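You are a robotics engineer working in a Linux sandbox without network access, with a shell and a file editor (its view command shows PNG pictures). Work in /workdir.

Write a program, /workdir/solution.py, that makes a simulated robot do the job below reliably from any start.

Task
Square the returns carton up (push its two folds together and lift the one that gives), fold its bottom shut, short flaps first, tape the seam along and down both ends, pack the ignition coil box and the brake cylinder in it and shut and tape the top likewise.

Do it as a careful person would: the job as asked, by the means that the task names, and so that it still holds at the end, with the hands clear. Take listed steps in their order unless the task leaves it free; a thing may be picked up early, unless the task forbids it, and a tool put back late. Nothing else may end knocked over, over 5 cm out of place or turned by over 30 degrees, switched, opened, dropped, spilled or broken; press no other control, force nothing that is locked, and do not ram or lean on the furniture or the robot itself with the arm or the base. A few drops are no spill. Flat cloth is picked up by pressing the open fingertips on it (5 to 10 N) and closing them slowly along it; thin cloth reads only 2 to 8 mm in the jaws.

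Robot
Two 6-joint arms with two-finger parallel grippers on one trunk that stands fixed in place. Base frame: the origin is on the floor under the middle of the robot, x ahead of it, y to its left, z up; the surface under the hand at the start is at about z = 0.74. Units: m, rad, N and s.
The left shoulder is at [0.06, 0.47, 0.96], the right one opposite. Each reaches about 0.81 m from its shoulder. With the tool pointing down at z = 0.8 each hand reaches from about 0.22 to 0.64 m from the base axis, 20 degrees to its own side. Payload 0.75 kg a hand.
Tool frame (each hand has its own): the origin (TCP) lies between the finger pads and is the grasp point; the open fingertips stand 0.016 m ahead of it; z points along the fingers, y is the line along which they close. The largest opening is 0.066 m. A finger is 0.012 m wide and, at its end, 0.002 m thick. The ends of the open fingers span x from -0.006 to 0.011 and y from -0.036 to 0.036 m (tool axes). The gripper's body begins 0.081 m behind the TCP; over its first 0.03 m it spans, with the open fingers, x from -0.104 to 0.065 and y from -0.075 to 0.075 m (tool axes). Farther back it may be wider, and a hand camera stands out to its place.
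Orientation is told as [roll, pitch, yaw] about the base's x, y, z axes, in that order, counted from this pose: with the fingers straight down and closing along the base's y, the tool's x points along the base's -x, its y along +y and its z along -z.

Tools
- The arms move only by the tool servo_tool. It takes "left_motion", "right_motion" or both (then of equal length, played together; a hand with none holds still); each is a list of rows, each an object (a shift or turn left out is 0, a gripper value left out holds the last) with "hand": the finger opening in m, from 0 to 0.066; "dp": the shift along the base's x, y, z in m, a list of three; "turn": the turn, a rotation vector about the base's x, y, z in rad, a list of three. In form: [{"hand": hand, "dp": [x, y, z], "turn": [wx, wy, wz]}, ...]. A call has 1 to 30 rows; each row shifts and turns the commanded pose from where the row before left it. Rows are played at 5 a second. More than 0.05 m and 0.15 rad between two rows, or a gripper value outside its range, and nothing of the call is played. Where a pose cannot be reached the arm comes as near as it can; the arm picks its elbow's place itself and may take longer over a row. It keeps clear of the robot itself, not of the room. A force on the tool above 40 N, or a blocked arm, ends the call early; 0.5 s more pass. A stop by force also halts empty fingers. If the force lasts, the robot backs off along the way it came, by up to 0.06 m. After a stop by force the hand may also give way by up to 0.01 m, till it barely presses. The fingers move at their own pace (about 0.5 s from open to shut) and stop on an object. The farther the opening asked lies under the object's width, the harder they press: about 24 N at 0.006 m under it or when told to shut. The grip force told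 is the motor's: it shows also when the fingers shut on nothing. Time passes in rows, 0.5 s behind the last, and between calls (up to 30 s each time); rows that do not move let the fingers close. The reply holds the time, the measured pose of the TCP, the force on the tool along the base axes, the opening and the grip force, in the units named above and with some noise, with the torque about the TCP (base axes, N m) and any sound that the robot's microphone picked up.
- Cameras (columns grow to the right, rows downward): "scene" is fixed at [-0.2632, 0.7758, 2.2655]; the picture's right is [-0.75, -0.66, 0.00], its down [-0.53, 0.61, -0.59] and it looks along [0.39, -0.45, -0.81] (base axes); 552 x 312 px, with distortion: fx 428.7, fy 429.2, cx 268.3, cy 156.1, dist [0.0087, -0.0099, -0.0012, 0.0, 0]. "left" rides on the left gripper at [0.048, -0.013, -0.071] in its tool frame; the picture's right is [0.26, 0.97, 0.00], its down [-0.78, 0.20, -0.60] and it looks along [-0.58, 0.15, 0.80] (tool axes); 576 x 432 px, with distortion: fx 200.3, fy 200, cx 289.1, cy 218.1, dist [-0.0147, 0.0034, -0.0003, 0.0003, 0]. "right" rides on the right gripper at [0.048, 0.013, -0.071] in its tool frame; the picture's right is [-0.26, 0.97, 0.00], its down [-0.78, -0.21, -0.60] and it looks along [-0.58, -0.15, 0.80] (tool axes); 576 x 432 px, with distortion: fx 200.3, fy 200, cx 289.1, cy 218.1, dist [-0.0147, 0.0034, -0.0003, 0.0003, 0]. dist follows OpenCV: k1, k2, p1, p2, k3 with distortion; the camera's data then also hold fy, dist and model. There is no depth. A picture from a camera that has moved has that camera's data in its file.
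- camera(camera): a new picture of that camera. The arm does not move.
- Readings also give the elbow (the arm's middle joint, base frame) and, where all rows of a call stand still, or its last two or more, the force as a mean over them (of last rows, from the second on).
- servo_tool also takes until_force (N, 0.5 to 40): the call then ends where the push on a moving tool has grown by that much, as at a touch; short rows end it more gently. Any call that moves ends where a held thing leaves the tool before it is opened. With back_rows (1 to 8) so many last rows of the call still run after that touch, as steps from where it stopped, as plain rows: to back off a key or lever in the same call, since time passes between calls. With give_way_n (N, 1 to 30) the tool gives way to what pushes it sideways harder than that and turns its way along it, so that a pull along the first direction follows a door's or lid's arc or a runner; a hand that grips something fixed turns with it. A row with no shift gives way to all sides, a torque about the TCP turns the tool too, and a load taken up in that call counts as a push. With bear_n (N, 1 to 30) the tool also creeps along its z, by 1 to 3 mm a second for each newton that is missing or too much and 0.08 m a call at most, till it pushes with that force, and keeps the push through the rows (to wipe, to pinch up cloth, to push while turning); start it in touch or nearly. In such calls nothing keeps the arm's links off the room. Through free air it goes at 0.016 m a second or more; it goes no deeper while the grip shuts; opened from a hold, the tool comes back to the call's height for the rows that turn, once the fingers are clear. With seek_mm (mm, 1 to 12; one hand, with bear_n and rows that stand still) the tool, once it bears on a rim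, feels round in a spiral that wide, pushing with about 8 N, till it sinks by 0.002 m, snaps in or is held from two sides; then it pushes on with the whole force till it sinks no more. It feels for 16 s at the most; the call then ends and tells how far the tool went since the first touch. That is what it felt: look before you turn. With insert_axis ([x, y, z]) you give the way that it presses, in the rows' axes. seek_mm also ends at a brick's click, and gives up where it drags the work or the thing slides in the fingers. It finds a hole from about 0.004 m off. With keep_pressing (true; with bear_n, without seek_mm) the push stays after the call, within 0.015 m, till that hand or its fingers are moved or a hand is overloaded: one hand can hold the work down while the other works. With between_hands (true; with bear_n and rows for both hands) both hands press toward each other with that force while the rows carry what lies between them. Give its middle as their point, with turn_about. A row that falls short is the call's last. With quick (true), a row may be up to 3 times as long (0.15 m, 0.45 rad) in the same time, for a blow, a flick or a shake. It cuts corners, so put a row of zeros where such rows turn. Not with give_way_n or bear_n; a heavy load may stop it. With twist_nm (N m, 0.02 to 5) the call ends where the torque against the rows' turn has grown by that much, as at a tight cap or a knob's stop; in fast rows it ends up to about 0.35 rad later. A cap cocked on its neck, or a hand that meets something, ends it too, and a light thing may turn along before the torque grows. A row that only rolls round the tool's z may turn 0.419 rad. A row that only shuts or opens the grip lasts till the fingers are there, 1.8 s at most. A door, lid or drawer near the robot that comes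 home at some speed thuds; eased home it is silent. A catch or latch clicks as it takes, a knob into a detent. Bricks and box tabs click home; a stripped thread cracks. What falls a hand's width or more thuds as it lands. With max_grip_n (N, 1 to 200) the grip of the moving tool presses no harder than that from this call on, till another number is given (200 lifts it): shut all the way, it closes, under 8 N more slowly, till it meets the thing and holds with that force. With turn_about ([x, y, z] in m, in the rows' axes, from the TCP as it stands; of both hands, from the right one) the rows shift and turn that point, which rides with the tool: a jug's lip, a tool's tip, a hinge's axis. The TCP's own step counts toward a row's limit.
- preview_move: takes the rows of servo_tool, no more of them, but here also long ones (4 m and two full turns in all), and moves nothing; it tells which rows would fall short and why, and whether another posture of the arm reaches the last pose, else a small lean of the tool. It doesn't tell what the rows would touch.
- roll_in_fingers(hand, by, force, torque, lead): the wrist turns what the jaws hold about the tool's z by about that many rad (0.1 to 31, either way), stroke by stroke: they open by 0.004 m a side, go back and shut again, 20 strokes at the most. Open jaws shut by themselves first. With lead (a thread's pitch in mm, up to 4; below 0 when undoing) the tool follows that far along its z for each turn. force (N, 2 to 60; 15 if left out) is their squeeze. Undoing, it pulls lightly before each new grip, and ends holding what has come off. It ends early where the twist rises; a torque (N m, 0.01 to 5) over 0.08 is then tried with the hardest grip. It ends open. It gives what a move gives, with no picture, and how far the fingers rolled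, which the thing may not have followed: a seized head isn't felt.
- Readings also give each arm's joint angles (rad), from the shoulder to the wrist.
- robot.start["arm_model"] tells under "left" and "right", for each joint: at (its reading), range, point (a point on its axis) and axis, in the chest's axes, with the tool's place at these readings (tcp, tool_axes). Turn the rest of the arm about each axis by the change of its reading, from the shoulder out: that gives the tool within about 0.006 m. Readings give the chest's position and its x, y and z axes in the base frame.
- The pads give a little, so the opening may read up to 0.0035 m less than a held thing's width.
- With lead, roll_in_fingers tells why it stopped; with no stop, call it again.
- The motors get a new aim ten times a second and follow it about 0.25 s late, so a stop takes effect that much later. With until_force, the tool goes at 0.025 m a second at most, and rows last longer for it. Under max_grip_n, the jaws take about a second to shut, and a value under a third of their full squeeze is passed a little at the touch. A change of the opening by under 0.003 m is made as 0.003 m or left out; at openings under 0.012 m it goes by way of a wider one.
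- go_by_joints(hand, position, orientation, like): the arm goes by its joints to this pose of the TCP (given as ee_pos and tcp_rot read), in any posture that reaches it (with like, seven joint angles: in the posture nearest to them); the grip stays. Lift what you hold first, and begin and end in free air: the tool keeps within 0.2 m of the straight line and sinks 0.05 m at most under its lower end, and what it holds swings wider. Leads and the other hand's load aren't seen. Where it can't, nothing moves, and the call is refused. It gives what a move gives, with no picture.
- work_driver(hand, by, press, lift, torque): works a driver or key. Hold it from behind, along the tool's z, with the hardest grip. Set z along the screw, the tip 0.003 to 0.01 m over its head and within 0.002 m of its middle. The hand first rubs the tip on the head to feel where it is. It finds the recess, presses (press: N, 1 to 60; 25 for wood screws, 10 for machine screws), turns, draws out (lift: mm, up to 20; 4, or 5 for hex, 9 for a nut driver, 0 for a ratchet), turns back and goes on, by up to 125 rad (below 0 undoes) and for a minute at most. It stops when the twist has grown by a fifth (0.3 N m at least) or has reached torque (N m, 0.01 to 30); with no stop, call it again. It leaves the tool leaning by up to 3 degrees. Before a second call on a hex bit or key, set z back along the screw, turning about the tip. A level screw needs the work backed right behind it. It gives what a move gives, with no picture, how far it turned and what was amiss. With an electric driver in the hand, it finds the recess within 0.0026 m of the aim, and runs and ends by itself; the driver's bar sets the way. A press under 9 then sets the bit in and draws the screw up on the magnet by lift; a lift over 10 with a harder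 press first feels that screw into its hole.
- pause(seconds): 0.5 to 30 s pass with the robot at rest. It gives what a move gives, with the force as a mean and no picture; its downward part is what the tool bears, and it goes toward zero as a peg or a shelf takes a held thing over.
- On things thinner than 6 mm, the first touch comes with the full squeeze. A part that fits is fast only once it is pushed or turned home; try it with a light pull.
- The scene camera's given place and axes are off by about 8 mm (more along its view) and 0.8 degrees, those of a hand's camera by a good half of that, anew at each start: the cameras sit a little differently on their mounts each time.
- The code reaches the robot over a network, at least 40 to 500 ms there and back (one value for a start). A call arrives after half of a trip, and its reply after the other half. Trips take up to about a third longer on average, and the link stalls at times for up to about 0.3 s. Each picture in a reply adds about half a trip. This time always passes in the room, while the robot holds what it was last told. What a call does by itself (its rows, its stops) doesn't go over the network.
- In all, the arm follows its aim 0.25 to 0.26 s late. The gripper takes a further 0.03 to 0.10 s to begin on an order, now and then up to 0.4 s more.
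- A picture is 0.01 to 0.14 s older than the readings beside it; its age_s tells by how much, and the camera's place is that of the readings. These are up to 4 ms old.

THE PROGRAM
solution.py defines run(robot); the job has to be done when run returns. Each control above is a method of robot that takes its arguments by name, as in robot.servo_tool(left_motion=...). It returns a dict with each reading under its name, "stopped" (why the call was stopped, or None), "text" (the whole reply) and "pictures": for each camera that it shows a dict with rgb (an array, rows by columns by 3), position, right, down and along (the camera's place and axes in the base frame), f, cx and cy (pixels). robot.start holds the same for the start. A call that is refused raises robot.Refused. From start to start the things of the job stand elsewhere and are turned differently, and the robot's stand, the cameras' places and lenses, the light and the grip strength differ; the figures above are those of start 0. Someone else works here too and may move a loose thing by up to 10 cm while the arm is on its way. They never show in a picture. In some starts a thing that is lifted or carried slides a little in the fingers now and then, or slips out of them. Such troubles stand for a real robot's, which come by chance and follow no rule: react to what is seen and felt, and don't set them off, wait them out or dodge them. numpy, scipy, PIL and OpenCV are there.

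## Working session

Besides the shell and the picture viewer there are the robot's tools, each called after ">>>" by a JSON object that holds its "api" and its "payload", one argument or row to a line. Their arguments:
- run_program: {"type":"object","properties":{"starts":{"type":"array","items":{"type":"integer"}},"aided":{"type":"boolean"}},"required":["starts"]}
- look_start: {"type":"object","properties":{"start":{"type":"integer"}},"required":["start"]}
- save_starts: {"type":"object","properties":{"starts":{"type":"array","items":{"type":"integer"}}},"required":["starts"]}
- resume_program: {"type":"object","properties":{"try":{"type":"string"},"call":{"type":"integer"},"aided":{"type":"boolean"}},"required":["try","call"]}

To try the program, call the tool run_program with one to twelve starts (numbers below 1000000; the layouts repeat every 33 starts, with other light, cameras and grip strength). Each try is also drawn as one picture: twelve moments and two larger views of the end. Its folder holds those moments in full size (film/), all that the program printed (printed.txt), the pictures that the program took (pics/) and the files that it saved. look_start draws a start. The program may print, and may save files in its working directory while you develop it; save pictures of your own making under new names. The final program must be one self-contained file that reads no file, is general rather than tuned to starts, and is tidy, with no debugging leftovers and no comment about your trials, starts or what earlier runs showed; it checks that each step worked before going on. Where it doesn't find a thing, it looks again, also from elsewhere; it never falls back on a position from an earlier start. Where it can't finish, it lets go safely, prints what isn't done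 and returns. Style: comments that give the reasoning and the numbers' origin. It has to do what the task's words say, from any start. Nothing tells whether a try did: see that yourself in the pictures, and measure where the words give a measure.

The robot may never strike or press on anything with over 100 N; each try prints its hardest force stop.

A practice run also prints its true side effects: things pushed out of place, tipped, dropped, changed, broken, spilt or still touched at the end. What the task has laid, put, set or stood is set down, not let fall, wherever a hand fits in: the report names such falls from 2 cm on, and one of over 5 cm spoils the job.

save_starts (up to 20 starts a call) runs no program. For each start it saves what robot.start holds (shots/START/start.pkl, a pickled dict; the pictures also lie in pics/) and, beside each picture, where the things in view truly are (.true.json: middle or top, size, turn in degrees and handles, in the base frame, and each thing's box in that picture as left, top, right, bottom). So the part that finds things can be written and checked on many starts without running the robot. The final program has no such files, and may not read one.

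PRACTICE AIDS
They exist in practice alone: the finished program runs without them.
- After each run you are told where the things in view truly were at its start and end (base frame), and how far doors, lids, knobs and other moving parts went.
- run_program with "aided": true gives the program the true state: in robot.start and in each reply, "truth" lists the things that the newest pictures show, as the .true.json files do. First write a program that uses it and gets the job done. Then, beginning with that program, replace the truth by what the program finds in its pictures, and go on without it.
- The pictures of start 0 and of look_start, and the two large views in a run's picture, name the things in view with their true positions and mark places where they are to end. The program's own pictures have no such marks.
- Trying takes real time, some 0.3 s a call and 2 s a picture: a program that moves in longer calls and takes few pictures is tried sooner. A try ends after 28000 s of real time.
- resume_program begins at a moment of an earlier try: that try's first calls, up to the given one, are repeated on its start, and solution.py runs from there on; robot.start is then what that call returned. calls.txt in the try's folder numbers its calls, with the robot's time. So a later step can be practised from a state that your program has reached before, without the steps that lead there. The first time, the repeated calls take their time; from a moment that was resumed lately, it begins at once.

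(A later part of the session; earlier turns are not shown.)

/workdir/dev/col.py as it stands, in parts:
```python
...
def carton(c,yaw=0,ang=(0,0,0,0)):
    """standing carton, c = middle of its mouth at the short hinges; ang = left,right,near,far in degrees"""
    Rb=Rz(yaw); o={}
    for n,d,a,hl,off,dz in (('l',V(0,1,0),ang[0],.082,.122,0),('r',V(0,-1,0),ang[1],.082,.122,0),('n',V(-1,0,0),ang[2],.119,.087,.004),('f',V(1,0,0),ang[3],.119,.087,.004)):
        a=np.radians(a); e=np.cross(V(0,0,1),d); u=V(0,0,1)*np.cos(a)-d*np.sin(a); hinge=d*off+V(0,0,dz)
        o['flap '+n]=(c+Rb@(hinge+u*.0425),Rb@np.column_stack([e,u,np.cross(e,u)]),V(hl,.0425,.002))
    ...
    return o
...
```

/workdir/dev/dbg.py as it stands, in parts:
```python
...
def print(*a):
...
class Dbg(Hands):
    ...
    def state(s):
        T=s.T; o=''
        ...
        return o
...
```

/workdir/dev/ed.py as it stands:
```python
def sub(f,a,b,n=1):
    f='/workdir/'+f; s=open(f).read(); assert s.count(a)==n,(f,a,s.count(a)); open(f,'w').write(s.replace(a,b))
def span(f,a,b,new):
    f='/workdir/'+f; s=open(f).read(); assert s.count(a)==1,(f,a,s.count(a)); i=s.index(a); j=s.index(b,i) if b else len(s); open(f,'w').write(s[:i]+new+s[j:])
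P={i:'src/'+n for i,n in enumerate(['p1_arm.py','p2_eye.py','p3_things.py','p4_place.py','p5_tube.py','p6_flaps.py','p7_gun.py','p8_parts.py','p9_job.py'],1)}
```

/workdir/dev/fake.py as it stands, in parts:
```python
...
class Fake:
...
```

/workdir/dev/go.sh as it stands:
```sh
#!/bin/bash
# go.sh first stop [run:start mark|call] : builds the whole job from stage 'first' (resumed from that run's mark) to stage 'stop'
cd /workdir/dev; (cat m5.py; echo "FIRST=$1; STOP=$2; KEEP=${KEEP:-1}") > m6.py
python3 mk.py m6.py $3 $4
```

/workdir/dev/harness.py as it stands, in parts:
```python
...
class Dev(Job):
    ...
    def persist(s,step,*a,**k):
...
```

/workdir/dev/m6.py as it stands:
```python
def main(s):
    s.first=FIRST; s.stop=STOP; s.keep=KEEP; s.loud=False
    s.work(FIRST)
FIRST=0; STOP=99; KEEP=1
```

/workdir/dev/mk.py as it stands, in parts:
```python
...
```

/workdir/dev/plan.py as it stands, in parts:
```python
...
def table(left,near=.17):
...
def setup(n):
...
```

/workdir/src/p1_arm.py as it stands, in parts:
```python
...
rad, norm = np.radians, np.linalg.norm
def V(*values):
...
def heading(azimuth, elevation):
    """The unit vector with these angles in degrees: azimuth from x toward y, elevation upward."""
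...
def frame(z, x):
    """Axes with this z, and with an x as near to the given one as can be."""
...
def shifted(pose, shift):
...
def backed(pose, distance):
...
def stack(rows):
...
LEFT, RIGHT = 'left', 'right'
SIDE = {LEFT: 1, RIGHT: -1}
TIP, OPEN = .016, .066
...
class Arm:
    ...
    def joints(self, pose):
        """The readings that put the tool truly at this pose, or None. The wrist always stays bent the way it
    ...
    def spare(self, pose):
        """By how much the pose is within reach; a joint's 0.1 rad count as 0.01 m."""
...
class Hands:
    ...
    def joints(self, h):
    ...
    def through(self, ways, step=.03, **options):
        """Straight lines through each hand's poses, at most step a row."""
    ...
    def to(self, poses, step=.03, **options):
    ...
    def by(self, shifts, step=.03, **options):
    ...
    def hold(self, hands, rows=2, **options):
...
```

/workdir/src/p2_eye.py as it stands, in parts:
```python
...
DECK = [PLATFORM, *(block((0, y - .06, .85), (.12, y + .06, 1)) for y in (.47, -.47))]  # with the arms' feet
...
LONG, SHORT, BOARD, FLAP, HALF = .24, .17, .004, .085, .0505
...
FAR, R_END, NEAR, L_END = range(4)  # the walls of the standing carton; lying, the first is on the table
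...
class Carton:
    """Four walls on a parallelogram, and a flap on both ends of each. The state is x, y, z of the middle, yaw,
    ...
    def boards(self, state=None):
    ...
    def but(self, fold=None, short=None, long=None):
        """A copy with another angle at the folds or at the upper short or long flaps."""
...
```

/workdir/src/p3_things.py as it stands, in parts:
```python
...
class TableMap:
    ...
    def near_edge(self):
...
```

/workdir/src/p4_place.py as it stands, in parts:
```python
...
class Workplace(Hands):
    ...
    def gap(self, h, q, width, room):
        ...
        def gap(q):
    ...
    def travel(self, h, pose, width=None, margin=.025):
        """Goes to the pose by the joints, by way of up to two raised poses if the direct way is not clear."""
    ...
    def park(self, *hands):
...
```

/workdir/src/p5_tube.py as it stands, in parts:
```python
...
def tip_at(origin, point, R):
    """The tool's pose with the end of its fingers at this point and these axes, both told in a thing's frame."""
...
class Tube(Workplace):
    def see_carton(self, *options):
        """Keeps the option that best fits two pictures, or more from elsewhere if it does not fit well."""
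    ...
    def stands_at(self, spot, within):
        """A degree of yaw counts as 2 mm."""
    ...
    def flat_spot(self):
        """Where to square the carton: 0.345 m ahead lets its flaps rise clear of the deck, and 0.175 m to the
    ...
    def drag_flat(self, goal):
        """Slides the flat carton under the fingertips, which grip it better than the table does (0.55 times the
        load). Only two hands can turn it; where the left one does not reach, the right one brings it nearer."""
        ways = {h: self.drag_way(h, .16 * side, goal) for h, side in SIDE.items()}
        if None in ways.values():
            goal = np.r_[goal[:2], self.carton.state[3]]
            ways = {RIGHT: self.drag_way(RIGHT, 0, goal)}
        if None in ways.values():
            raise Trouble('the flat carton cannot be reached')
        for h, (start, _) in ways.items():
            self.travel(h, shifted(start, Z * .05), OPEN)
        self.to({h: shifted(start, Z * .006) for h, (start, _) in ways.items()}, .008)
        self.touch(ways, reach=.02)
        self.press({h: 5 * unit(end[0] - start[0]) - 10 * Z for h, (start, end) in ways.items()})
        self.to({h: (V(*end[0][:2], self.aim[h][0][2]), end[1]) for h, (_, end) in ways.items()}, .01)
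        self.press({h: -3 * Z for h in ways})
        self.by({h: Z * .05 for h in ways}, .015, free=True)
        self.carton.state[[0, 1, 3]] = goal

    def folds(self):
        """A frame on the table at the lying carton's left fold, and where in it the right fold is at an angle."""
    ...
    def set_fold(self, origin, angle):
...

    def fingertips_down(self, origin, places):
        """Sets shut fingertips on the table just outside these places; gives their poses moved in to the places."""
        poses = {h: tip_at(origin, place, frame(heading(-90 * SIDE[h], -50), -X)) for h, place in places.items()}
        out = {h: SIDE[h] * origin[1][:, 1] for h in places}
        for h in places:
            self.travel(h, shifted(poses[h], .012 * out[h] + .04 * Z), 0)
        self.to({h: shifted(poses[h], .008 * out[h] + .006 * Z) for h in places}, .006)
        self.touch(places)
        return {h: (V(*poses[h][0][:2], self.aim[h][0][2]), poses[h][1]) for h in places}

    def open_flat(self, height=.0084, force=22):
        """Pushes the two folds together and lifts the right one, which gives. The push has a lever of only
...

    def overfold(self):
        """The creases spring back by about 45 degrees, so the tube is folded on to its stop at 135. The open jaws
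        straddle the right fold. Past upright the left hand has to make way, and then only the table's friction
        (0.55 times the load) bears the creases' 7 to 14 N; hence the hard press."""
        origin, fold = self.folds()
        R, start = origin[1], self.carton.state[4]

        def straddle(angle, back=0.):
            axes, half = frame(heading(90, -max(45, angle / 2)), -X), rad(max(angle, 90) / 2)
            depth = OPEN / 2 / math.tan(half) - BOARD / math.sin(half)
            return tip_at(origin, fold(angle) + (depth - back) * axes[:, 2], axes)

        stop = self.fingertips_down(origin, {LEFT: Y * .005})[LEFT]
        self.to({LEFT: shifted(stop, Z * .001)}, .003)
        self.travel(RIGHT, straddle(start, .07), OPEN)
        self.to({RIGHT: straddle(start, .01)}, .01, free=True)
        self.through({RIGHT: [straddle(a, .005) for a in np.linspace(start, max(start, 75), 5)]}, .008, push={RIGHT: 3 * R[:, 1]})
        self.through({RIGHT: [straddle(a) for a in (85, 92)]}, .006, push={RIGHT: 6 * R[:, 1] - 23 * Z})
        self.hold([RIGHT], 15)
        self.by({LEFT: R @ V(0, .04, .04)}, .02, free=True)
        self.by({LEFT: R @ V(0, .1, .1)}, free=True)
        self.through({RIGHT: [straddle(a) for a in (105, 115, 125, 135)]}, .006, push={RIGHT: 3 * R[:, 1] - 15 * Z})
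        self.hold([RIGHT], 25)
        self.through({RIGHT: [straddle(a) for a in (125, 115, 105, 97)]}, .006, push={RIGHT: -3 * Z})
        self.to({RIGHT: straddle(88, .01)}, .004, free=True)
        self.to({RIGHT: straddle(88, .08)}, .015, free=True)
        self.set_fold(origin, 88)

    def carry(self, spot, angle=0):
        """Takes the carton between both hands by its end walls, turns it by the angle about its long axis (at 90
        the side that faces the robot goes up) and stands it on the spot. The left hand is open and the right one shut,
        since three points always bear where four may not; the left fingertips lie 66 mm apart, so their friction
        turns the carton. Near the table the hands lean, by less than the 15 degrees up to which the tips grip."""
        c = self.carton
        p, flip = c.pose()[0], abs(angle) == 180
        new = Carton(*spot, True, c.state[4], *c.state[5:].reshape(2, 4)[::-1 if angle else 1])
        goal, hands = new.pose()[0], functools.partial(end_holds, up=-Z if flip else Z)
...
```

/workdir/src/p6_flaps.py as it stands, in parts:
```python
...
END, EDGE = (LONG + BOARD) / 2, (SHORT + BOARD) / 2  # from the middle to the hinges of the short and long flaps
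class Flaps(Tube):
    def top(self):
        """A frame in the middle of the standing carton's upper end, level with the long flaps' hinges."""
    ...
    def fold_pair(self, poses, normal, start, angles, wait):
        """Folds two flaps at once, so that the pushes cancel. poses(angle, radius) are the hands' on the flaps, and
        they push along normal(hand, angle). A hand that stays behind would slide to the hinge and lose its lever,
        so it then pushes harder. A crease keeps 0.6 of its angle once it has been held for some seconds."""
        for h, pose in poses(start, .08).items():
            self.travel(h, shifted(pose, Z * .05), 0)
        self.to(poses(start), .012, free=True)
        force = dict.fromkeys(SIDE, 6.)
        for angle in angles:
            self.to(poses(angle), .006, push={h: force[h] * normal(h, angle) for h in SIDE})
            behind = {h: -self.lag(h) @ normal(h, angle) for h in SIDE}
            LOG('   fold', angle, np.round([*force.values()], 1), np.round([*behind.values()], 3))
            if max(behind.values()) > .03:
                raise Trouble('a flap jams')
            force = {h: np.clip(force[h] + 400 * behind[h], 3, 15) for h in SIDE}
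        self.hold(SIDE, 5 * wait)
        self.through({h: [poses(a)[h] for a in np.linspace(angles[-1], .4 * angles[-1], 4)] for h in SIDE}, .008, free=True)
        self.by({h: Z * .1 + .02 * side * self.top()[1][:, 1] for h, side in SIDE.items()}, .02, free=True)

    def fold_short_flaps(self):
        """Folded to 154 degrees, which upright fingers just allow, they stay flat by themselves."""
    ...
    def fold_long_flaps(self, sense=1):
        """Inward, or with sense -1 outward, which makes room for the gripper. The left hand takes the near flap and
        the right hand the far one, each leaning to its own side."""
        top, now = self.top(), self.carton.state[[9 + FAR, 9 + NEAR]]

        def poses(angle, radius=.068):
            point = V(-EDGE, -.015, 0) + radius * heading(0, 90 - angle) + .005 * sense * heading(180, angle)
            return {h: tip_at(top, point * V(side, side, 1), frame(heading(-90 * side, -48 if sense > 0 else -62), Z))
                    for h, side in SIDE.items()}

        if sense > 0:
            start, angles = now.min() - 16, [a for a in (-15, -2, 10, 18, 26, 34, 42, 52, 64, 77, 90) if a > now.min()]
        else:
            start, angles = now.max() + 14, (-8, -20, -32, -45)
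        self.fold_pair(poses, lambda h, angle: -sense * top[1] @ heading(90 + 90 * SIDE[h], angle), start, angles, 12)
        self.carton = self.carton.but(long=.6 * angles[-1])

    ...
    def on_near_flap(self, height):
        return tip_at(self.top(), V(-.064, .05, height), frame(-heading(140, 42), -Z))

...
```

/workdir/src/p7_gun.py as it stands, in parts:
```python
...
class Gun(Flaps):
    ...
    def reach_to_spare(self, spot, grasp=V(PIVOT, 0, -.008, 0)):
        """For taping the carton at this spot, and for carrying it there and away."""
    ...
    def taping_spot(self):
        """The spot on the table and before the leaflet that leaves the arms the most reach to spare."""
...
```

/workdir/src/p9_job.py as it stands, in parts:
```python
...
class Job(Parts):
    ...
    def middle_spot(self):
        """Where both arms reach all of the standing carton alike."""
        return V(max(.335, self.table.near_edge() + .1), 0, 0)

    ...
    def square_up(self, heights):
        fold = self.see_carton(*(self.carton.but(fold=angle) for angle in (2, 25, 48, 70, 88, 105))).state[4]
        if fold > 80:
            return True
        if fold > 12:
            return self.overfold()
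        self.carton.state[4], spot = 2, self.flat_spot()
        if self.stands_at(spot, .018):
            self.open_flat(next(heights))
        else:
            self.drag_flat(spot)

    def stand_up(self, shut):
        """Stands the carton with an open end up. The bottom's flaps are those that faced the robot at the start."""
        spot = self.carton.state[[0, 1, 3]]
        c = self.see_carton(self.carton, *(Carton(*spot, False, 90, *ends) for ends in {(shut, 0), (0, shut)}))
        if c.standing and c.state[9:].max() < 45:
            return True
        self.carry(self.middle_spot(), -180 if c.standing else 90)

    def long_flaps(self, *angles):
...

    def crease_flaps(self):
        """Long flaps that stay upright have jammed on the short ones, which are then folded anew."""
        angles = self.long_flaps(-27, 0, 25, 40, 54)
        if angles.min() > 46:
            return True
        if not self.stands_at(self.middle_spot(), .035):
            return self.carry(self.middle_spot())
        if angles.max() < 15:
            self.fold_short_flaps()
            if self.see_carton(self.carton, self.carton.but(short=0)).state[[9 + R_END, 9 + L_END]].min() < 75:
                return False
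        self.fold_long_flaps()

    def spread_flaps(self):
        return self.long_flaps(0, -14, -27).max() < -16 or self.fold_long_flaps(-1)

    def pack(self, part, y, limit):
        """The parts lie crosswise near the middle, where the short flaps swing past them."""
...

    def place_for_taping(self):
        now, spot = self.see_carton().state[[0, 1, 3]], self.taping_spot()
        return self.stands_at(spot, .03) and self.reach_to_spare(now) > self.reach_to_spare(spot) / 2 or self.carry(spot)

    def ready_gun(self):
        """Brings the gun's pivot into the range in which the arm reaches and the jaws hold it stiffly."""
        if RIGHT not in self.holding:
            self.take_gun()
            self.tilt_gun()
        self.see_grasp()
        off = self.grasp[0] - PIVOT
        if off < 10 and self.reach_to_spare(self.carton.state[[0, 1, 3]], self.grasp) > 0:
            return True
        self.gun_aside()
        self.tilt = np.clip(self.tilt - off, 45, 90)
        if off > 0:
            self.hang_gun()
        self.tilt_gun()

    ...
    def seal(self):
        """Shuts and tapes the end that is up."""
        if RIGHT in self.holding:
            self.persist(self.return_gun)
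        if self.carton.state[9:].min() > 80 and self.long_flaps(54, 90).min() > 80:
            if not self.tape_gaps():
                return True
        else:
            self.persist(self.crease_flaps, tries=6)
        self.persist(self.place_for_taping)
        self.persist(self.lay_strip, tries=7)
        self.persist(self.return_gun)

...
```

```bash
cd /workdir/runs; grep -E '^(81|82|83)\b' 092_start3/calls.txt | cut -c1-260; grep -m1 'plan brake' 092_start3/log.txt; grep -E '^#(74[0-9]|80[0-6]) ' 092_start0/loud.txt | cut -c1-150; sed -n '/===== 10/,$p' 092_start0/log.txt | grep -E 'model|^- ' | cut -c1-130
```

```text
81 160.8 s servo_tool
82 161.7 s servo_tool
83 162.6 s servo_tool
  plan brake cylinder [0.322  0.1317 8.1695] (array([0.5 , 0.24, 0.  ]), np.float64(0.0186), array([ 0.,  0., -1.]))
#740 place_for_taping>carry L(345,-22,837) e-1,0,-1 F4,-6,-6 w66 R(386,-400,837) e1,-1,-1 F-2,0,-5 w0 c(362,-213,792) y5.4 W90.3 b:l90,r90,f90,b90 t:l
#742 look>travel L(233,-40,997) e0,2,2 F0,-1,-4 w0 c(362,-213,792) y5.4 W90.3 b:l90,r90,f90,b90 t:l95,r92,f53,b53
#744 look>travel R(260,-325,1052) e0,-1,0 F5,1,4 w0 c(362,-213,792) y5.4 W90.3 b:l90,r90,f90,b90 t:l95,r92,f53,b53
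#747 park>travel L(350,418,1090) e0,-2,0 F2,0,-3 w0 c(362,-213,792) y5.4 W90.3 b:l90,r90,f90,b90 t:l95,r92,f53,b53
#748 park>travel R(349,-419,1089) e-1,1,-1 F-6,-1,-5 w0 c(362,-213,792) y5.4 W90.3 b:l90,r90,f90,b90 t:l95,r92,f53,b53
#749 look>travel L(273,-85,1049) e-2,1,-1 F-3,10,-2 w0 c(362,-213,792) y5.4 W90.3 b:l90,r90,f90,b90 t:l95,r92,f53,b53
#800 look>travel L(406,-90,1113) e-3,-3,-1 F-9,11,-2 w0 c(363,-214,792) y5.2 W90.3 b:l90,f90,b90 t:l95,r92,f90,b90
#802 anchor>travel L(289,-161,895) e1,0,3 F1,-2,3 w0 c(363,-214,792) y5.2 W90.3 b:l90,f90,b90 t:l95,r92,f90,b90
#803 tape_seam>anchor L(291,-160,863) e2,1,0 F0,1,4 w0 c(363,-214,792) y5.2 W90.3 b:l90,f90,b90 t:l95,r92,f90,b90
#804 tape_seam>anchor L(291,-162,862) e0,0,0 F-2,6,26 w0 c(363,-214,792) y5.2 W90.3 b:l90,f90,b90 t:l95,r92,f90,b90
#805 retreat>retreat L(291,-162,863) e0,0,1 F0,6,25 w0 c(363,-214,792) y5.2 W90.3 b:l90,f90,b90 t:l95,r92,f90,b90
#806 retreat>retreat R(368,-327,1195) e0,0,0 F3,2,-4 w22 p39.1 s-0.7 tip 4,2,4 w21.8 roller -5,-79,113 th73
- seal #649 t1450
- crease_flaps #649 t1450
   model  c(346,5,792) y0.2 W91.1 [ 85  98  88  92 -27  -1 -25  -1] | true c(342,1,792) y0.0 W90.4 b:l90,r90,f90,b90 t:l-1,r0,f-26
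   model  c(347,3,791) y0.6 W89.1 [ 85  97  88  92 -26  91 -25  95] | true c(342,1,792) y0.0 W90.4 b:l90,r90,f90,b90 t:l95,r92,f-2
- crease_flaps #693 t1558
   model  c(347,4,790) y0.6 W89.9 [85 98 88 92 53 90 52 94] | true c(342,1,792) y0.0 W90.3 b:l90,f90,b90 t:l95,r92,f54,b54
- place_for_taping #699 t1576
   model  c(347,3,789) y0.5 W90.6 [85 98 88 92 53 91 53 93] | true c(342,1,792) y0.0 W90.3 b:l90,f90,b90 t:l95,r92,f54,b54
- place_for_taping #719 t1621
   model  c(397,-189,791) y6.4 W89.5 [85 98 88 92 53 91 52 92] | true c(391,-192,792) y5.7 W90.3 b:l90,r90,f90,b90 t:l95,r92,f53,b
- place_for_taping #740 t1671
   model  c(369,-210,791) y6.2 W89.4 [85 98 88 92 53 90 52 91] | true c(362,-213,792) y5.4 W90.3 b:l90,r90,f90,b90 t:l95,r92,f53,b
- lay_strip #748 t1696
   model  c(370,-211,790) y5.9 W90.2 [85 98 88 92 53 90 53 91] | true c(362,-213,792) y5.4 W90.3 b:l90,r90,f90,b90 t:l95,r92,f53,b
- ready_gun #754 t1714
- lay_strip #791 t1780
   model  c(368,-211,790) y6.0 W91.7 [85 98 88 92 91 90 88 91] | true c(363,-214,792) y5.2 W90.3 b:l90,f90,b90 t:l95,r92,f90,b90
- ready_gun #797 t1796
- lay_strip #809 t1825
   model  c(367,-210,791) y6.2 W92.6 [85 98 88 92 88 90 88 91] | true c(363,-214,792) y5.2 W90.3 b:l90,f90,b90 t:l95,r92,f90,b90
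- ready_gun #815 t1841
- return_gun #849 t1916
- return_gun #861 t1950
- seal #866 t1960
   model  c(370,-211,790) y5.9 W90.6 [85 98 88 92 90 90 91 91] | true c(363,-214,792) y5.2 W90.3 b:l90,f90,b90 t:l95,r93,f90,b90
```

```bash
cd /workdir/dev; python3 - <<'E'
from ed import *
span(P[5],'    def overfold(self):','    def carry(','''    def overfold(self):
        """The creases spring back by about 45 degrees, so the tube is folded on to its stop at 135. The right
        hand's open jaws straddle the right fold. Up to upright the lower fingertip pushes the wall. Then the left
        hand has to make way, and only the table's friction (0.55 times the load) bears the creases. So the upper
        fingertip presses on the top and drags it, while the lower one swings clear: together they would wedge."""
        origin, fold = self.folds()
        R, start = origin[1], self.carton.state[4]

        def straddle(angle, back=0., up=0.):
            slope = np.interp(angle, (90, 96, 135), (45, 60, 82))
            middle = fold(angle) + V(0, .043, BOARD + up) - OPEN / 2 * heading(90, 90 - slope)
            return backed(tip_at(origin, middle, frame(heading(90, -slope), -X)), back)

        stop = self.fingertips_down(origin, {LEFT: Y * .005}, 44)[LEFT]
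        self.to({LEFT: shifted(stop, Z * .001)}, .003)
        self.travel(RIGHT, straddle(start, .07), OPEN)
        self.to({RIGHT: straddle(start, .01)}, .01, free=True)
        self.through({RIGHT: [straddle(a, .002, .006) for a in np.linspace(start, 90, 7)]}, .008, push={RIGHT: 4 * R[:, 1]})
        self.to({RIGHT: straddle(90)}, .002, push={RIGHT: 5 * R[:, 1] - 8 * Z})
        self.to({RIGHT: straddle(96)}, .004, push={RIGHT: 5 * R[:, 1] - 18 * Z})
        self.hold([RIGHT], 15)
        self.by({LEFT: R @ Y * .015}, .003)
        self.through({LEFT: [shifted(self.aim[LEFT], R @ V(0, y, z)) for y, z in ((.03, .03), (.13, .14))]}, .02, free=True)
        self.through({RIGHT: [straddle(a) for a in (105, 115, 125, 135)]}, .006, push={RIGHT: 3 * R[:, 1] - 14 * Z})
        self.hold([RIGHT], 25)
        self.through({RIGHT: [straddle(a) for a in (125, 115, 105, 97)]}, .006, push={RIGHT: -3 * Z})
        self.to({RIGHT: straddle(88, .01)}, .004, free=True)
        self.to({RIGHT: straddle(88, .08)}, .015, free=True)
        self.set_fold(origin, 88)

''')
sub(P[5],"def fingertips_down(self, origin, places):","def fingertips_down(self, origin, places, slope=50):")
sub(P[5],"poses = {h: tip_at(origin, place, frame(heading(-90 * SIDE[h], -50), -X)) for","poses = {h: tip_at(origin, place, frame(heading(-90 * SIDE[h], -slope), -X)) for")
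sub(P[5],"""            self.travel(h, shifted(start, Z * .05), OPEN)
""","""            self.travel(h, shifted(start, Z * (.045 + SHORT * math.sin(rad(self.carton.state[4])))), OPEN)
""")
sub(P[5],"""        self.by({h: Z * .05 for h in ways}, .015, free=True)
        self.carton.state[[0, 1, 3]] = goal""","""        self.by({h: Z * .1 for h in ways}, .015, free=True)
        self.carton.state[[0, 1, 3]] = goal""")
span(P[9],"        if fold > 12:\n","    def stand_up",'''        spot = self.flat_spot()
        if fold > 45 or fold > 12 and self.stands_at(spot, .07):
            self.overfold()
        elif fold <= 12 and self.stands_at(spot, .018):
            self.carton.state[4] = 2
            self.open_flat(next(heights))
        else:
            self.drag_flat(spot)

''')
span(P[9],"    def crease_flaps(self):","    def spread_flaps",'''    def crease_flaps(self):
        """The long flaps are spread first, to let the grippers in. If they stay upright when folded, they have
        jammed on the short ones, and all begins anew."""
        angles = self.long_flaps(-27, 0, 25, 40, 54)
        if angles.min() > 46:
            return True
        if not self.stands_at(self.middle_spot(), .035):
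            return self.carry(self.middle_spot())
        if -16 < angles.max() < 15:
            return self.fold_long_flaps(-1)
        if angles.max() < 15:
            self.fold_short_flaps()
            if self.see_carton(self.carton, self.carton.but(short=0)).state[[9 + R_END, 9 + L_END]].min() < 75:
                return False
        self.fold_long_flaps()

''')
span(P[9],"    def place_for_taping(self):","    def ready_gun",'''    def place_for_taping(self, spot):
        now = self.see_carton().state[[0, 1, 3]]
        return self.stands_at(spot, .03) and self.reach_to_spare(now) > self.reach_to_spare(spot) / 2 or self.carry(spot)

''')
sub(P[9],"self.persist(self.place_for_taping)","self.persist(self.place_for_taping, self.taping_spot())")
sub(P[9],"self.persist(self.crease_flaps, tries=6)","self.persist(self.crease_flaps, tries=8)")
E
cat plan.py | head -30; cat env.py
```

```text
"""offline check of the part planner on the 33 layouts"""
from fake import *
import builtins
def LOG(*a): pass
def table(left,near=.17):
    t=TableMap.__new__(TableMap); t.points=V(.1,-1.05,TABLE)+.005*np.stack([*np.indices((180,330)),np.zeros((180,330))],-1); t.top=(t.points[...,1]<left-.015)&(t.points[...,0]>near); return t
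def setup(n):
    T=truth(n); s=Job(Fake(n)); s.touch=lambda *a,**k:None; s.still_there=lambda *a,**k:None; s.model=lambda *a:None
    for t in (s.coil,s.brake): t.spot=V(*T[t.name]['centre'][:2],T[t.name]['yaw']); s.things[t.name]=t.box()
    L=T.get('carton leaflet',dict(centre=(.7,-.2),yaw=-90)); yaw=L['yaw']+90; s.things.update(leaflet_boxes((*(V(*L['centre'][:2])-.097*heading(yaw,0)[:2]),yaw)))
    s.gun.spot=V(.45,-.62,10); s.things[s.gun.name]=s.gun.box()
    c=T.get('returns carton',dict(centre=(.36,-.1),yaw=-90)); yaw=c['yaw']+90; s.carton=Carton(*(V(*c['centre'][:2])-.085*heading(yaw+90,0)[:2]),yaw)
    s.table=table(json.load(open('edges.json'))[str(n)],.28 if n in(11,14,23) else .17)
    return s
if __name__=='__main__':
  for n in (list(map(int,sys.argv[1:])) or range(33)):
    try: s=setup(n)
    except KeyError as e: print(n,'no truth',e); continue
    t0=time.time(); o='%2d flat %s'%(n,s.flat_spot()); s.see_thing=lambda *a,**k:None
    def mv(part,grasp,pick,place,spot):
        global o; o+=' %s->(%.2f %.2f %d) z%s'%(part.name[0],*spot,np.round(grasp[1][:2,2],1)); part.spot=spot; s.things[part.name]=part.box()
    def sw(part):
        global o; o+=' SWING'+part.name[0]; Parts.swing_round(s,part); d=part.spot[:2]-V(.06,.47); a=np.degrees(math.atan2(d[1],d[0])); rel=(part.spot[2]-a+90)%180-90; part.spot=V(*(part.spot[:2]+.015*unit(d)),a+np.sign(rel)*max(15,abs(rel)-50)); s.things[part.name]=part.box()
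    s.move_part=mv; s.swing_round=sw; s.park(*SIDE)
    try:
        for p in (s.coil,s.brake):
            for i in range(3):
                if s.clear_table(p): break
        s.carton=Carton(*s.middle_spot(),True,90,90,0).but(long=-27); s.see_carton=lambda *a:s.carton; s.see_packed=lambda p:s.in_carton(p.spot); o+=' ||'
        for p,y in ((s.brake,-.043),(s.coil,.014)):
import pickle, json, glob, time, sys
for f in sorted(glob.glob('/workdir/src/p[0-9]*.py')): exec(compile(open(f).read(),f,'exec'))
np.set_printoptions(suppress=True,precision=4,linewidth=200)
LAST=[]
import os
def LOG(*a):
    if not os.environ.get('Q'): print(*a)
def SAVE(n,im): cv2.imwrite('/workdir/view/%s.png'%n,im)
def TRACE(*a): LAST[:]=a
def drawn(i=0,scale=1):
    views,(boxes,poses),points,edges,miss=LAST; view=views[i]
    im=cv2.resize(view.rgb[:,:,::-1],None,fx=scale,fy=scale,interpolation=cv2.INTER_CUBIC)
    k,n,uv,w,free=edges[i]; m=view.pixels(located(boxes,points,k),poses[i])
    for j in range(len(k)):
        cv2.circle(im,tuple(int(round(t)) for t in (m[j]+.5)*scale-.5),1,((0,255,0) if free[j] else (255,255,0)) if w[j]>0 and abs(miss[i][j])<1.5 else (0,0,255) if free[j] else (255,0,255),-1)
    return im
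def sheet(ims,cols,name='a',size=None):
    ims=[cv2.resize(i,size or ims[0].shape[1::-1],interpolation=cv2.INTER_AREA) for i in ims]
    while len(ims)%cols: ims.append(np.zeros_like(ims[0]))
    cv2.imwrite('/workdir/view/%s.png'%name,np.vstack([np.hstack(ims[i:i+cols]) for i in range(0,len(ims),cols)]))
def start(n): return pickle.load(open('/workdir/shots/%d/start.pkl'%n,'rb'))
def truth(n):
    T={}
    for c in ('scene','left','right'):
        for t in json.load(open('/workdir/shots/%d/pics/000_%s.true.json'%(n,c)))['things']: T[t['name'].replace('returns carton ','')]=t
    return T
def loadview(f):
    d=pickle.load(open(f,'rb')); p,R=d['pose']
    if d['rgb'].ndim<3: d['rgb']=cv2.imdecode(d['rgb'],1)
    v=View(dict(rgb=d['rgb'],position=p,right=R[:,0],down=R[:,1],along=R[:,2],f=d['focus'][0],fy=d['focus'][1],cx=d['centre'][0],cy=d['centre'][1],dist=d['distortion']),d.get('cast')); v.__dict__.update(d); return v
def views(run,st=0): return [loadview(f) for f in sorted(glob.glob('/workdir/runs/%03d_start%d/view*.pkl'%(run,st)))]
def ortho(v,c,z,span=(.36,.2),res=.0005,yaw=0):
    R=about(Z,yaw); xs=np.arange(-span[0]/2,span[0]/2,res); ys=np.arange(span[1]/2,-span[1]/2,-res)
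    P=np.stack(np.meshgrid(xs,ys),-1); P=np.concatenate([P,0*P[...,:1]],-1)@R.T+V(c[0],c[1],z); uv=np.float32(v.pixels(P))
    return cv2.remap(v.rgb[:,:,::-1].copy(),uv[...,0],uv[...,1],cv2.INTER_CUBIC)
def ld(run,st,n):
    v=loadview('/workdir/runs/%03d_start%d/view%03d.pkl'%(run,st,n))
    if run<89: v.hidden=v.hidden[3:]
    return v
def lst(run,st,by):
    fs=sorted(glob.glob('/workdir/runs/%03d_start%d/view*.pkl'%(run,st)),key=lambda f:int(f.split('view')[-1][:-4]))
    return [int(f.split('view')[-1][:-4]) for f in fs if by in pickle.load(open(f,'rb'))['by']]
def cart(v): c=Carton(0,0,0); c.standing,c.state=v.carton[0],v.carton[1].copy(); return c
```

```bash
cd /workdir/dev; cat > t40.py <<'E'
from plan import *
s=setup(0)
for lower,name in ((90,'upright'),(0,'bottom up')):
    s.carton=Carton(.35,0,0,True,90,lower,0).but(short=92,long=90)
    print(name,s.taping_spot())
    for x in (.32,.335,.35,.365,.38,.395,.41):
        o='%.3f'%x
        for y in (-.21,-.19,-.17):
            s.carton.state[[0,1,3]]=x,y,6
            q=s.arm[LEFT].joints(s.on_near_flap(-.002))
            o+='  sp %.3f gap %.3f'%(s.reach_to_spare(V(x,y,6)), -1 if q is None else s.gap(LEFT,q,0,stack(DECK)))
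        print(o)
E
python3 t40.py
```

```text
upright [ 0.395 -0.19   6.   ]
0.320  sp 0.012 gap 0.005  sp 0.012 gap 0.005  sp 0.011 gap 0.005
0.335  sp 0.016 gap 0.005  sp 0.016 gap 0.005  sp 0.014 gap 0.005
0.350  sp 0.020 gap 0.005  sp 0.019 gap 0.005  sp 0.017 gap 0.005
0.365  sp 0.024 gap 0.008  sp 0.023 gap 0.008  sp 0.021 gap 0.008
0.380  sp 0.023 gap 0.016  sp 0.026 gap 0.016  sp 0.024 gap 0.016
0.395  sp 0.015 gap 0.028  sp 0.030 gap 0.028  sp 0.019 gap 0.028
0.410  sp 0.007 gap 0.041  sp 0.023 gap 0.041  sp 0.014 gap 0.041
bottom up [ 0.32 -0.21  6.  ]
0.320  sp 0.027 gap 0.088  sp 0.011 gap 0.088  sp -1.000 gap 0.088
0.335  sp 0.021 gap 0.088  sp 0.008 gap 0.088  sp -1.000 gap 0.088
0.350  sp 0.014 gap 0.088  sp 0.005 gap 0.088  sp -1.000 gap 0.088
0.365  sp 0.007 gap 0.089  sp -1.000 gap 0.089  sp -1.000 gap 0.089
0.380  sp -1.000 gap 0.091  sp -1.000 gap 0.091  sp -1.000 gap 0.091
0.395  sp -1.000 gap 0.096  sp -1.000 gap 0.096  sp -1.000 gap 0.096
0.410  sp -1.000 gap 0.102  sp -1.000 gap 0.102  sp -1.000 gap 0.102
```

```bash
cd /workdir/dev; cat > t40.py <<'E'
from plan import *
s=setup(0)
for lower,spots in ((90,[(.335,-.2,6),(.365,-.21,6),(.395,-.19,6)]),(0,[(.32,-.21,6),(.35,-.21,6),(.365,-.21,6)])):
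    s.carton=Carton(.35,0,0,True,90,lower,0).but(short=92,long=90)
    for az,el in ((140,42),(140,48),(140,52),(130,48)):
        o='%d %d %d'%(lower,az,el)
        for sp in spots:
            s.carton.state[[0,1,3]]=sp
            f=lambda h:tip_at(s.top(), V(-.064, .05, h), frame(-heading(az,el), -Z))
            q=s.arm[LEFT].joints(f(-.002))
            o+='  sp %.3f gap %.3f'%(s.arm[LEFT].spare(f(.04)), -1 if q is None else s.gap(LEFT,q,0,stack(DECK)))
        print(o)
E
python3 t40.py
```

```text
90 140 42  sp 0.041 gap 0.005  sp 0.035 gap 0.008  sp 0.041 gap 0.028
90 140 48  sp 0.039 gap 0.017  sp 0.031 gap 0.020  sp 0.038 gap 0.038
90 140 52  sp 0.036 gap 0.024  sp 0.022 gap 0.028  sp 0.033 gap 0.045
90 130 48  sp 0.046 gap 0.017  sp 0.039 gap 0.024  sp 0.044 gap 0.046
0 140 42  sp 0.035 gap 0.088  sp 0.031 gap 0.088  sp 0.029 gap 0.089
0 140 48  sp 0.021 gap 0.094  sp 0.016 gap 0.100  sp 0.013 gap 0.101
0 140 52  sp 0.010 gap 0.095  sp 0.006 gap 0.107  sp -1.000 gap 0.108
0 130 48  sp 0.037 gap 0.094  sp 0.032 gap 0.100  sp 0.028 gap 0.102
```

```bash
cd /workdir/dev; python3 - <<'E'
from ed import *
sub(P[6],"frame(-heading(140, 42), -Z)","frame(-heading(137, 49), -Z)")
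E
./go.sh 0 99; time python3 dry.py 400 | grep -E 'TROUBLE|Error|calls|Stopped'; ./go.sh 0 4
```

```text
Stopped, since the right hand cannot reach [ 0.44 -0.01  1.07]. Not done: shutting and taping the bottom, turning it upright, spreading the top flaps, packing the brake cylinder, packing the ignition coil box, shutting and taping the top
!! TROUBLE crease_flaps the right hand cannot reach [ 0.44 -0.01  1.07]
!! TROUBLE crease_flaps the right hand cannot reach [ 0.44 -0.01  1.07]
!! TROUBLE crease_flaps the right hand cannot reach [ 0.44 -0.01  1.07]
 267 calls
real	0m12.910s
user	0m12.681s
sys	0m0.168s
```

```bash
cd /workdir/dev; cat > t40.py <<'E'
from plan import *
s=setup(0)
for lower in (0,90):
  for x in (.335,.38):
    s.carton=Carton(x,0,0,True,90,lower,0); top=s.top()
    B=list(zip(*s.carton.boards())); shorts=stack([B[5],B[11]])
    for el in (48,52,56,62):
      for off in (-.015,0,.015):
        def poses(angle, radius=.068):
            point = V(-EDGE, off, 0) + radius * heading(0, 90 - angle) - .005 * heading(180, angle)
            return {h: tip_at(top, point * V(side, side, 1), frame(heading(-90 * side, -el), Z)) for h, side in SIDE.items()}
        o='%d %.3f el%d off%.3f'%(lower,x,el,off)
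        for h in SIDE:
            P=[shifted(poses(14,.08)[h],Z*.05),poses(14)[h],poses(-20)[h],poses(-45)[h],shifted(poses(-18)[h],Z*.1+.02*SIDE[h]*Y)]
            qs=[s.arm[h].joints(p) for p in P]
            o+='  '+h[0]+' '+' '.join('%4d'%(1000*s.arm[h].spare(p)) for p in P)+' gap %d'%(1000*min([s.gap(h,q,0,shorts) for q in qs if q is not None]+[1]))
        if lower==0 or off==-.015: print(o)
E
python3 t40.py
```

```text
0 0.335 el48 off-0.015  l   67   69   63   55   54 gap 3  r   63   76   59   46   29 gap 3
0 0.335 el48 off0.000  l   70   69   62   54   57 gap 9  r   72   80   69   55   37 gap 9
0 0.335 el48 off0.015  l   73   69   62   54   60 gap 19  r   81   83   72   63   45 gap 19
0 0.335 el52 off-0.015  l   59   70   60   54   48 gap 12  r   51   73   49   35   18 gap 12
0 0.335 el52 off0.000  l   62   73   63   58   50 gap 16  r   60   77   58   45   26 gap 16
0 0.335 el52 off0.015  l   65   76   66   61   53 gap 24  r   69   81   67   53   34 gap 24
0 0.335 el56 off-0.015  l   53   61   51   46   43 gap 22  r   39   64   38   25    6 gap 22
0 0.335 el56 off0.000  l   56   64   54   49   45 gap 24  r   48   74   47   34   15 gap 24
0 0.335 el56 off0.015  l   58   67   57   51   48 gap 29  r   58   78   56   43   23 gap 29
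0 0.335 el62 off-0.015  l   46   51   42   37   37 gap 36  r   21   46   21    8 -1000 gap 36
0 0.335 el62 off0.000  l   48   54   44   39   39 gap 36  r   30   56   30   18 -1000 gap 36
0 0.335 el62 off0.015  l   50   56   47   41   41 gap 39  r   40   66   40   27    6 gap 39
0 0.380 el48 off-0.015  l   75   76   70   62   64 gap 3  r   34   56   27   12 -1000 gap 3
0 0.380 el48 off0.000  l   78   76   70   62   68 gap 9  r   42   65   36   21    6 gap 9
0 0.380 el48 off0.015  l   82   76   70   62   71 gap 19  r   51   71   44   29   14 gap 19
0 0.380 el52 off-0.015  l   67   78   70   67   58 gap 12  r   22   45   17 -1000 -1000 gap 12
0 0.380 el52 off0.000  l   70   81   74   69   61 gap 16  r   31   55   26   11 -1000 gap 16
0 0.380 el52 off0.015  l   74   83   77   69   64 gap 24  r   40   64   34   19    3 gap 24
0 0.380 el56 off-0.015  l   61   69   62   58   52 gap 22  r   11   34    7 -1000 -1000 gap 22
0 0.380 el56 off0.000  l   64   72   65   61   55 gap 24  r   20   44   16 -1000 -1000 gap 24
0 0.380 el56 off0.015  l   67   76   68   64   58 gap 29  r   29   53   24   10 -1000 gap 29
0 0.380 el62 off-0.015  l   53   59   52   48   46 gap 36  r -1000   18 -1000 -1000 -1000 gap 36
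0 0.380 el62 off0.000  l   56   62   54   50   48 gap 36  r    3   27 -1000 -1000 -1000 gap 36
0 0.380 el62 off0.015  l   58   65   57   53   51 gap 39  r   12   37    9 -1000 -1000 gap 39
90 0.335 el48 off-0.015  l   64   49   42   34   68 gap 3  r   75   67   58   49   67 gap 3
90 0.335 el52 off-0.015  l   71   55   48   41   61 gap 12  r   73   66   56   47   56 gap 12
90 0.335 el56 off-0.015  l   65   62   56   49   53 gap 22  r   70   64   54   45   45 gap 22
90 0.335 el62 off-0.015  l   54   61   51   46   44 gap 36  r   56   60   47   32   28 gap 36
90 0.380 el48 off-0.015  l   72   58   51   43   75 gap 3  r   63   56   44   32   34 gap 3
90 0.380 el52 off-0.015  l   79   63   56   48   72 gap 12  r   55   55   40   23   24 gap 12
90 0.380 el56 off-0.015  l   73   70   63   56   64 gap 22  r   44   52   31   14   14 gap 22
90 0.380 el62 off-0.015  l   62   69   62   58   54 gap 36  r   27   44   15 -1000 -1000 gap 36
```

```bash
cd /workdir/dev; python3 - <<'E'
from ed import *
sub(P[6],"            self.travel(h, shifted(pose, Z * .05), 0)\n        self.to(poses(start)","            self.travel(h, backed(pose, .06), 0)\n        self.to(poses(start)")
sub(P[6],"self.by({h: Z * .1 + .02 * side * self.top()[1][:, 1] for h, side in SIDE.items()}, .02, free=True)","self.to({h: backed(self.aim[h], .1) for h in SIDE}, .02, free=True)")
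span(P[6],"        top, now = self.top(), self.carton.state[[9 + FAR","        self.fold_pair(poses, lambda h, angle: -sense",'''        top, now = self.top(), self.carton.state[[9 + FAR, 9 + NEAR]]
        if sense > 0:
            start, angles = now.min() - 16, [a for a in (-15, -2, 10, 18, 26, 34, 42, 52, 64, 77, 90) if a > now.min()]
            beyond, slope = .015, 48
        else:
            start, angles, beyond, slope = now.max() + 14, (-8, -20, -32, -45), .005, 53

        def poses(angle, radius=.068):
            point = V(-EDGE, -beyond, 0) + radius * heading(0, 90 - angle) + .005 * sense * heading(180, angle)
            return {h: tip_at(top, point * V(side, side, 1), frame(heading(-90 * side, -slope), Z)) for h, side in SIDE.items()}

''')
sub(P[9],"self.table.near_edge() + .1)","self.table.near_edge() + .08)")
E
sed -n '/def fold_long_flaps/,/def on_seam/p' ../src/p6_flaps.py
cat > t40.py <<'E'
from plan import *
for n in (0,11):
  for lower in (0,90):
    s=setup(n); s.table=table(.4,.295 if n==11 else .17); s.carton=Carton(*s.middle_spot(),True,90,lower,0); s.park(*SIDE)
    for f in (lambda:s.fold_long_flaps(-1),s.fold_short_flaps,s.fold_long_flaps):
        try: f(); s.park(*SIDE); print(n,lower,'ok',s.middle_spot())
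        except Trouble as t: print(n,lower,t)
    print(s.taping_spot(),s.reach_to_spare(s.taping_spot()))
E
python3 t40.py
```

```text
    def fold_long_flaps(self, sense=1):
        """Inward, or with sense -1 outward, which makes room for the gripper. The left hand takes the near flap and
        the right hand the far one, each leaning to its own side."""
        top, now = self.top(), self.carton.state[[9 + FAR, 9 + NEAR]]
        if sense > 0:
            start, angles = now.min() - 16, [a for a in (-15, -2, 10, 18, 26, 34, 42, 52, 64, 77, 90) if a > now.min()]
            beyond, slope = .015, 48
        else:
            start, angles, beyond, slope = now.max() + 14, (-8, -20, -32, -45), .005, 53

        def poses(angle, radius=.068):
            point = V(-EDGE, -beyond, 0) + radius * heading(0, 90 - angle) + .005 * sense * heading(180, angle)
            return {h: tip_at(top, point * V(side, side, 1), frame(heading(-90 * side, -slope), Z)) for h, side in SIDE.items()}

        self.fold_pair(poses, lambda h, angle: -sense * top[1] @ heading(90 + 90 * SIDE[h], angle), start, angles, 12)
        self.carton = self.carton.but(long=.6 * angles[-1])

    def on_seam(self, height):
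   fold -8 [6. 6.] [-0.01  -0.014]
   fold -20 [3. 3.] [-0.003 -0.008]
   fold -32 [3. 3.] [-0.001 -0.008]
   fold -45 [3. 3.] [ 0.001 -0.008]
0 0 ok [0.335 0.    0.   ]
   fold 15 [6. 6.] [-0.005 -0.005]
   fold 45 [3.9 3.9] [-0.003 -0.003]
   fold 75 [3. 3.] [-0.003 -0.003]
   fold 105 [3. 3.] [-0.004 -0.004]
   fold 130 [3. 3.] [-0.004 -0.004]
   fold 145 [3. 3.] [-0.001 -0.   ]
   fold 156 [3. 3.] [-0.002 -0.002]
0 0 ok [0.335 0.    0.   ]
   fold -15 [6. 6.] [-0.014 -0.017]
   fold -2 [3. 3.] [-0.008 -0.008]
   fold 10 [3. 3.] [-0.008 -0.006]
   fold 18 [3. 3.] [-0.008 -0.004]
   fold 26 [3. 3.] [-0.008 -0.002]
   fold 34 [3. 3.] [-0.008 -0.001]
   fold 42 [3. 3.] [-0.008  0.001]
   fold 52 [3.  3.4] [-0.008  0.002]
   fold 64 [3.  4.2] [-0.007  0.002]
   fold 77 [3.  5.2] [-0.012 -0.006]
   fold 90 [3. 3.] [-0.012 -0.008]
0 0 ok [0.335 0.    0.   ]
[ 0.32 -0.21  6.  ] 0.023306703809478302
   fold -8 [6. 6.] [-0.012 -0.014]
   fold -20 [3. 3.] [-0.004 -0.008]
   fold -32 [3. 3.] [-0.002 -0.008]
   fold -45 [3. 3.] [-0.005 -0.007]
0 90 ok [0.335 0.    0.   ]
   fold 15 [6. 6.] [-0.006 -0.006]
   fold 45 [3.7 3.7] [-0.003 -0.003]
   fold 75 [3. 3.] [-0.002 -0.002]
   fold 105 [3. 3.] [-0.003 -0.003]
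   fold 130 [3. 3.] [-0.004 -0.004]
   fold 145 [3. 3.] [-0.001 -0.001]
   fold 156 [3. 3.] [-0. -0.]
0 90 ok [0.335 0.    0.   ]
   fold -15 [6. 6.] [-0.018 -0.016]
   fold -2 [3. 3.] [-0.008 -0.008]
   fold 10 [3. 3.] [-0.008 -0.006]
   fold 18 [3. 3.] [-0.008 -0.004]
   fold 26 [3. 3.] [-0.007 -0.003]
   fold 34 [3. 3.] [-0.007 -0.001]
   fold 42 [3. 3.] [-0.007  0.   ]
   fold 52 [3.  3.1] [-0.006  0.002]
   fold 64 [3.  3.9] [-0.006 -0.006]
   fold 77 [3. 3.] [-0.006 -0.01 ]
   fold 90 [3. 3.] [-0.009 -0.009]
0 90 ok [0.335 0.    0.   ]
[ 0.395 -0.19   6.   ] 0.029774581788715615
   fold -8 [6. 6.] [-0.011 -0.014]
   fold -20 [3. 3.] [-0.003 -0.008]
   fold -32 [3. 3.] [-0.001 -0.009]
   fold -45 [3. 3.] [ 0.002 -0.009]
11 0 ok [0.375 0.    0.   ]
   fold 15 [6. 6.] [-0.006 -0.006]
   fold 45 [3.6 3.6] [-0.003 -0.003]
   fold 75 [3. 3.] [-0.003 -0.003]
   fold 105 [3. 3.] [-0.004 -0.004]
   fold 130 [3. 3.] [-0.004 -0.004]
   fold 145 [3. 3.] [-0. -0.]
   fold 156 [3. 3.] [-0.002 -0.002]
11 0 ok [0.375 0.    0.   ]
   fold -15 [6. 6.] [-0.014 -0.018]
   fold -2 [3. 3.] [-0.008 -0.009]
   fold 10 [3. 3.] [-0.008 -0.006]
   fold 18 [3. 3.] [-0.008 -0.003]
   fold 26 [3. 3.] [-0.008 -0.001]
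   fold 34 [3. 3.] [-0.008  0.001]
   fold 42 [3.  3.3] [-0.008  0.002]
   fold 52 [3.  4.1] [-0.008  0.002]
   fold 64 [3.  5.1] [-0.008  0.003]
   fold 77 [3.  6.1] [-0.012  0.003]
   fold 90 [3.  7.2] [-0.012 -0.015]
11 0 ok [0.375 0.    0.   ]
[ 0.395 -0.19  12.   ] 0.011682948994433118
   fold -8 [6. 6.] [-0.012 -0.014]
   fold -20 [3. 3.] [-0.004 -0.008]
   fold -32 [3. 3.] [-0.002 -0.008]
   fold -45 [3. 3.] [-0.    -0.008]
11 90 ok [0.375 0.    0.   ]
   fold 15 [6. 6.] [-0.006 -0.006]
   fold 45 [3.4 3.4] [-0.003 -0.003]
   fold 75 [3. 3.] [-0.002 -0.002]
   fold 105 [3. 3.] [-0.003 -0.003]
   fold 130 [3. 3.] [-0.004 -0.004]
   fold 145 [3. 3.] [0.002 0.002]
   fold 156 [3.6 3.7] [-0.001 -0.001]
11 90 ok [0.375 0.    0.   ]
   fold -15 [6. 6.] [-0.015 -0.017]
   fold -2 [3. 3.] [-0.008 -0.008]
   fold 10 [3. 3.] [-0.008 -0.005]
   fold 18 [3. 3.] [-0.008 -0.003]
   fold 26 [3. 3.] [-0.007 -0.002]
   fold 34 [3. 3.] [-0.007  0.   ]
   fold 42 [3.  3.1] [-0.007  0.002]
   fold 52 [3.  3.7] [-0.006  0.002]
   fold 64 [3.  4.6] [-0.007  0.002]
   fold 77 [3.  5.6] [-0.006 -0.015]
   fold 90 [3. 3.] [-0.007 -0.009]
11 90 ok [0.375 0.    0.   ]
[ 0.395 -0.19   3.   ] 0.02600734154105
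```

```bash
cd /workdir/dev; ./go.sh 0 99; python3 dry.py 400 | grep -E 'TROUBLE|Error|calls|Stopped'
```

```text
 754 calls
```

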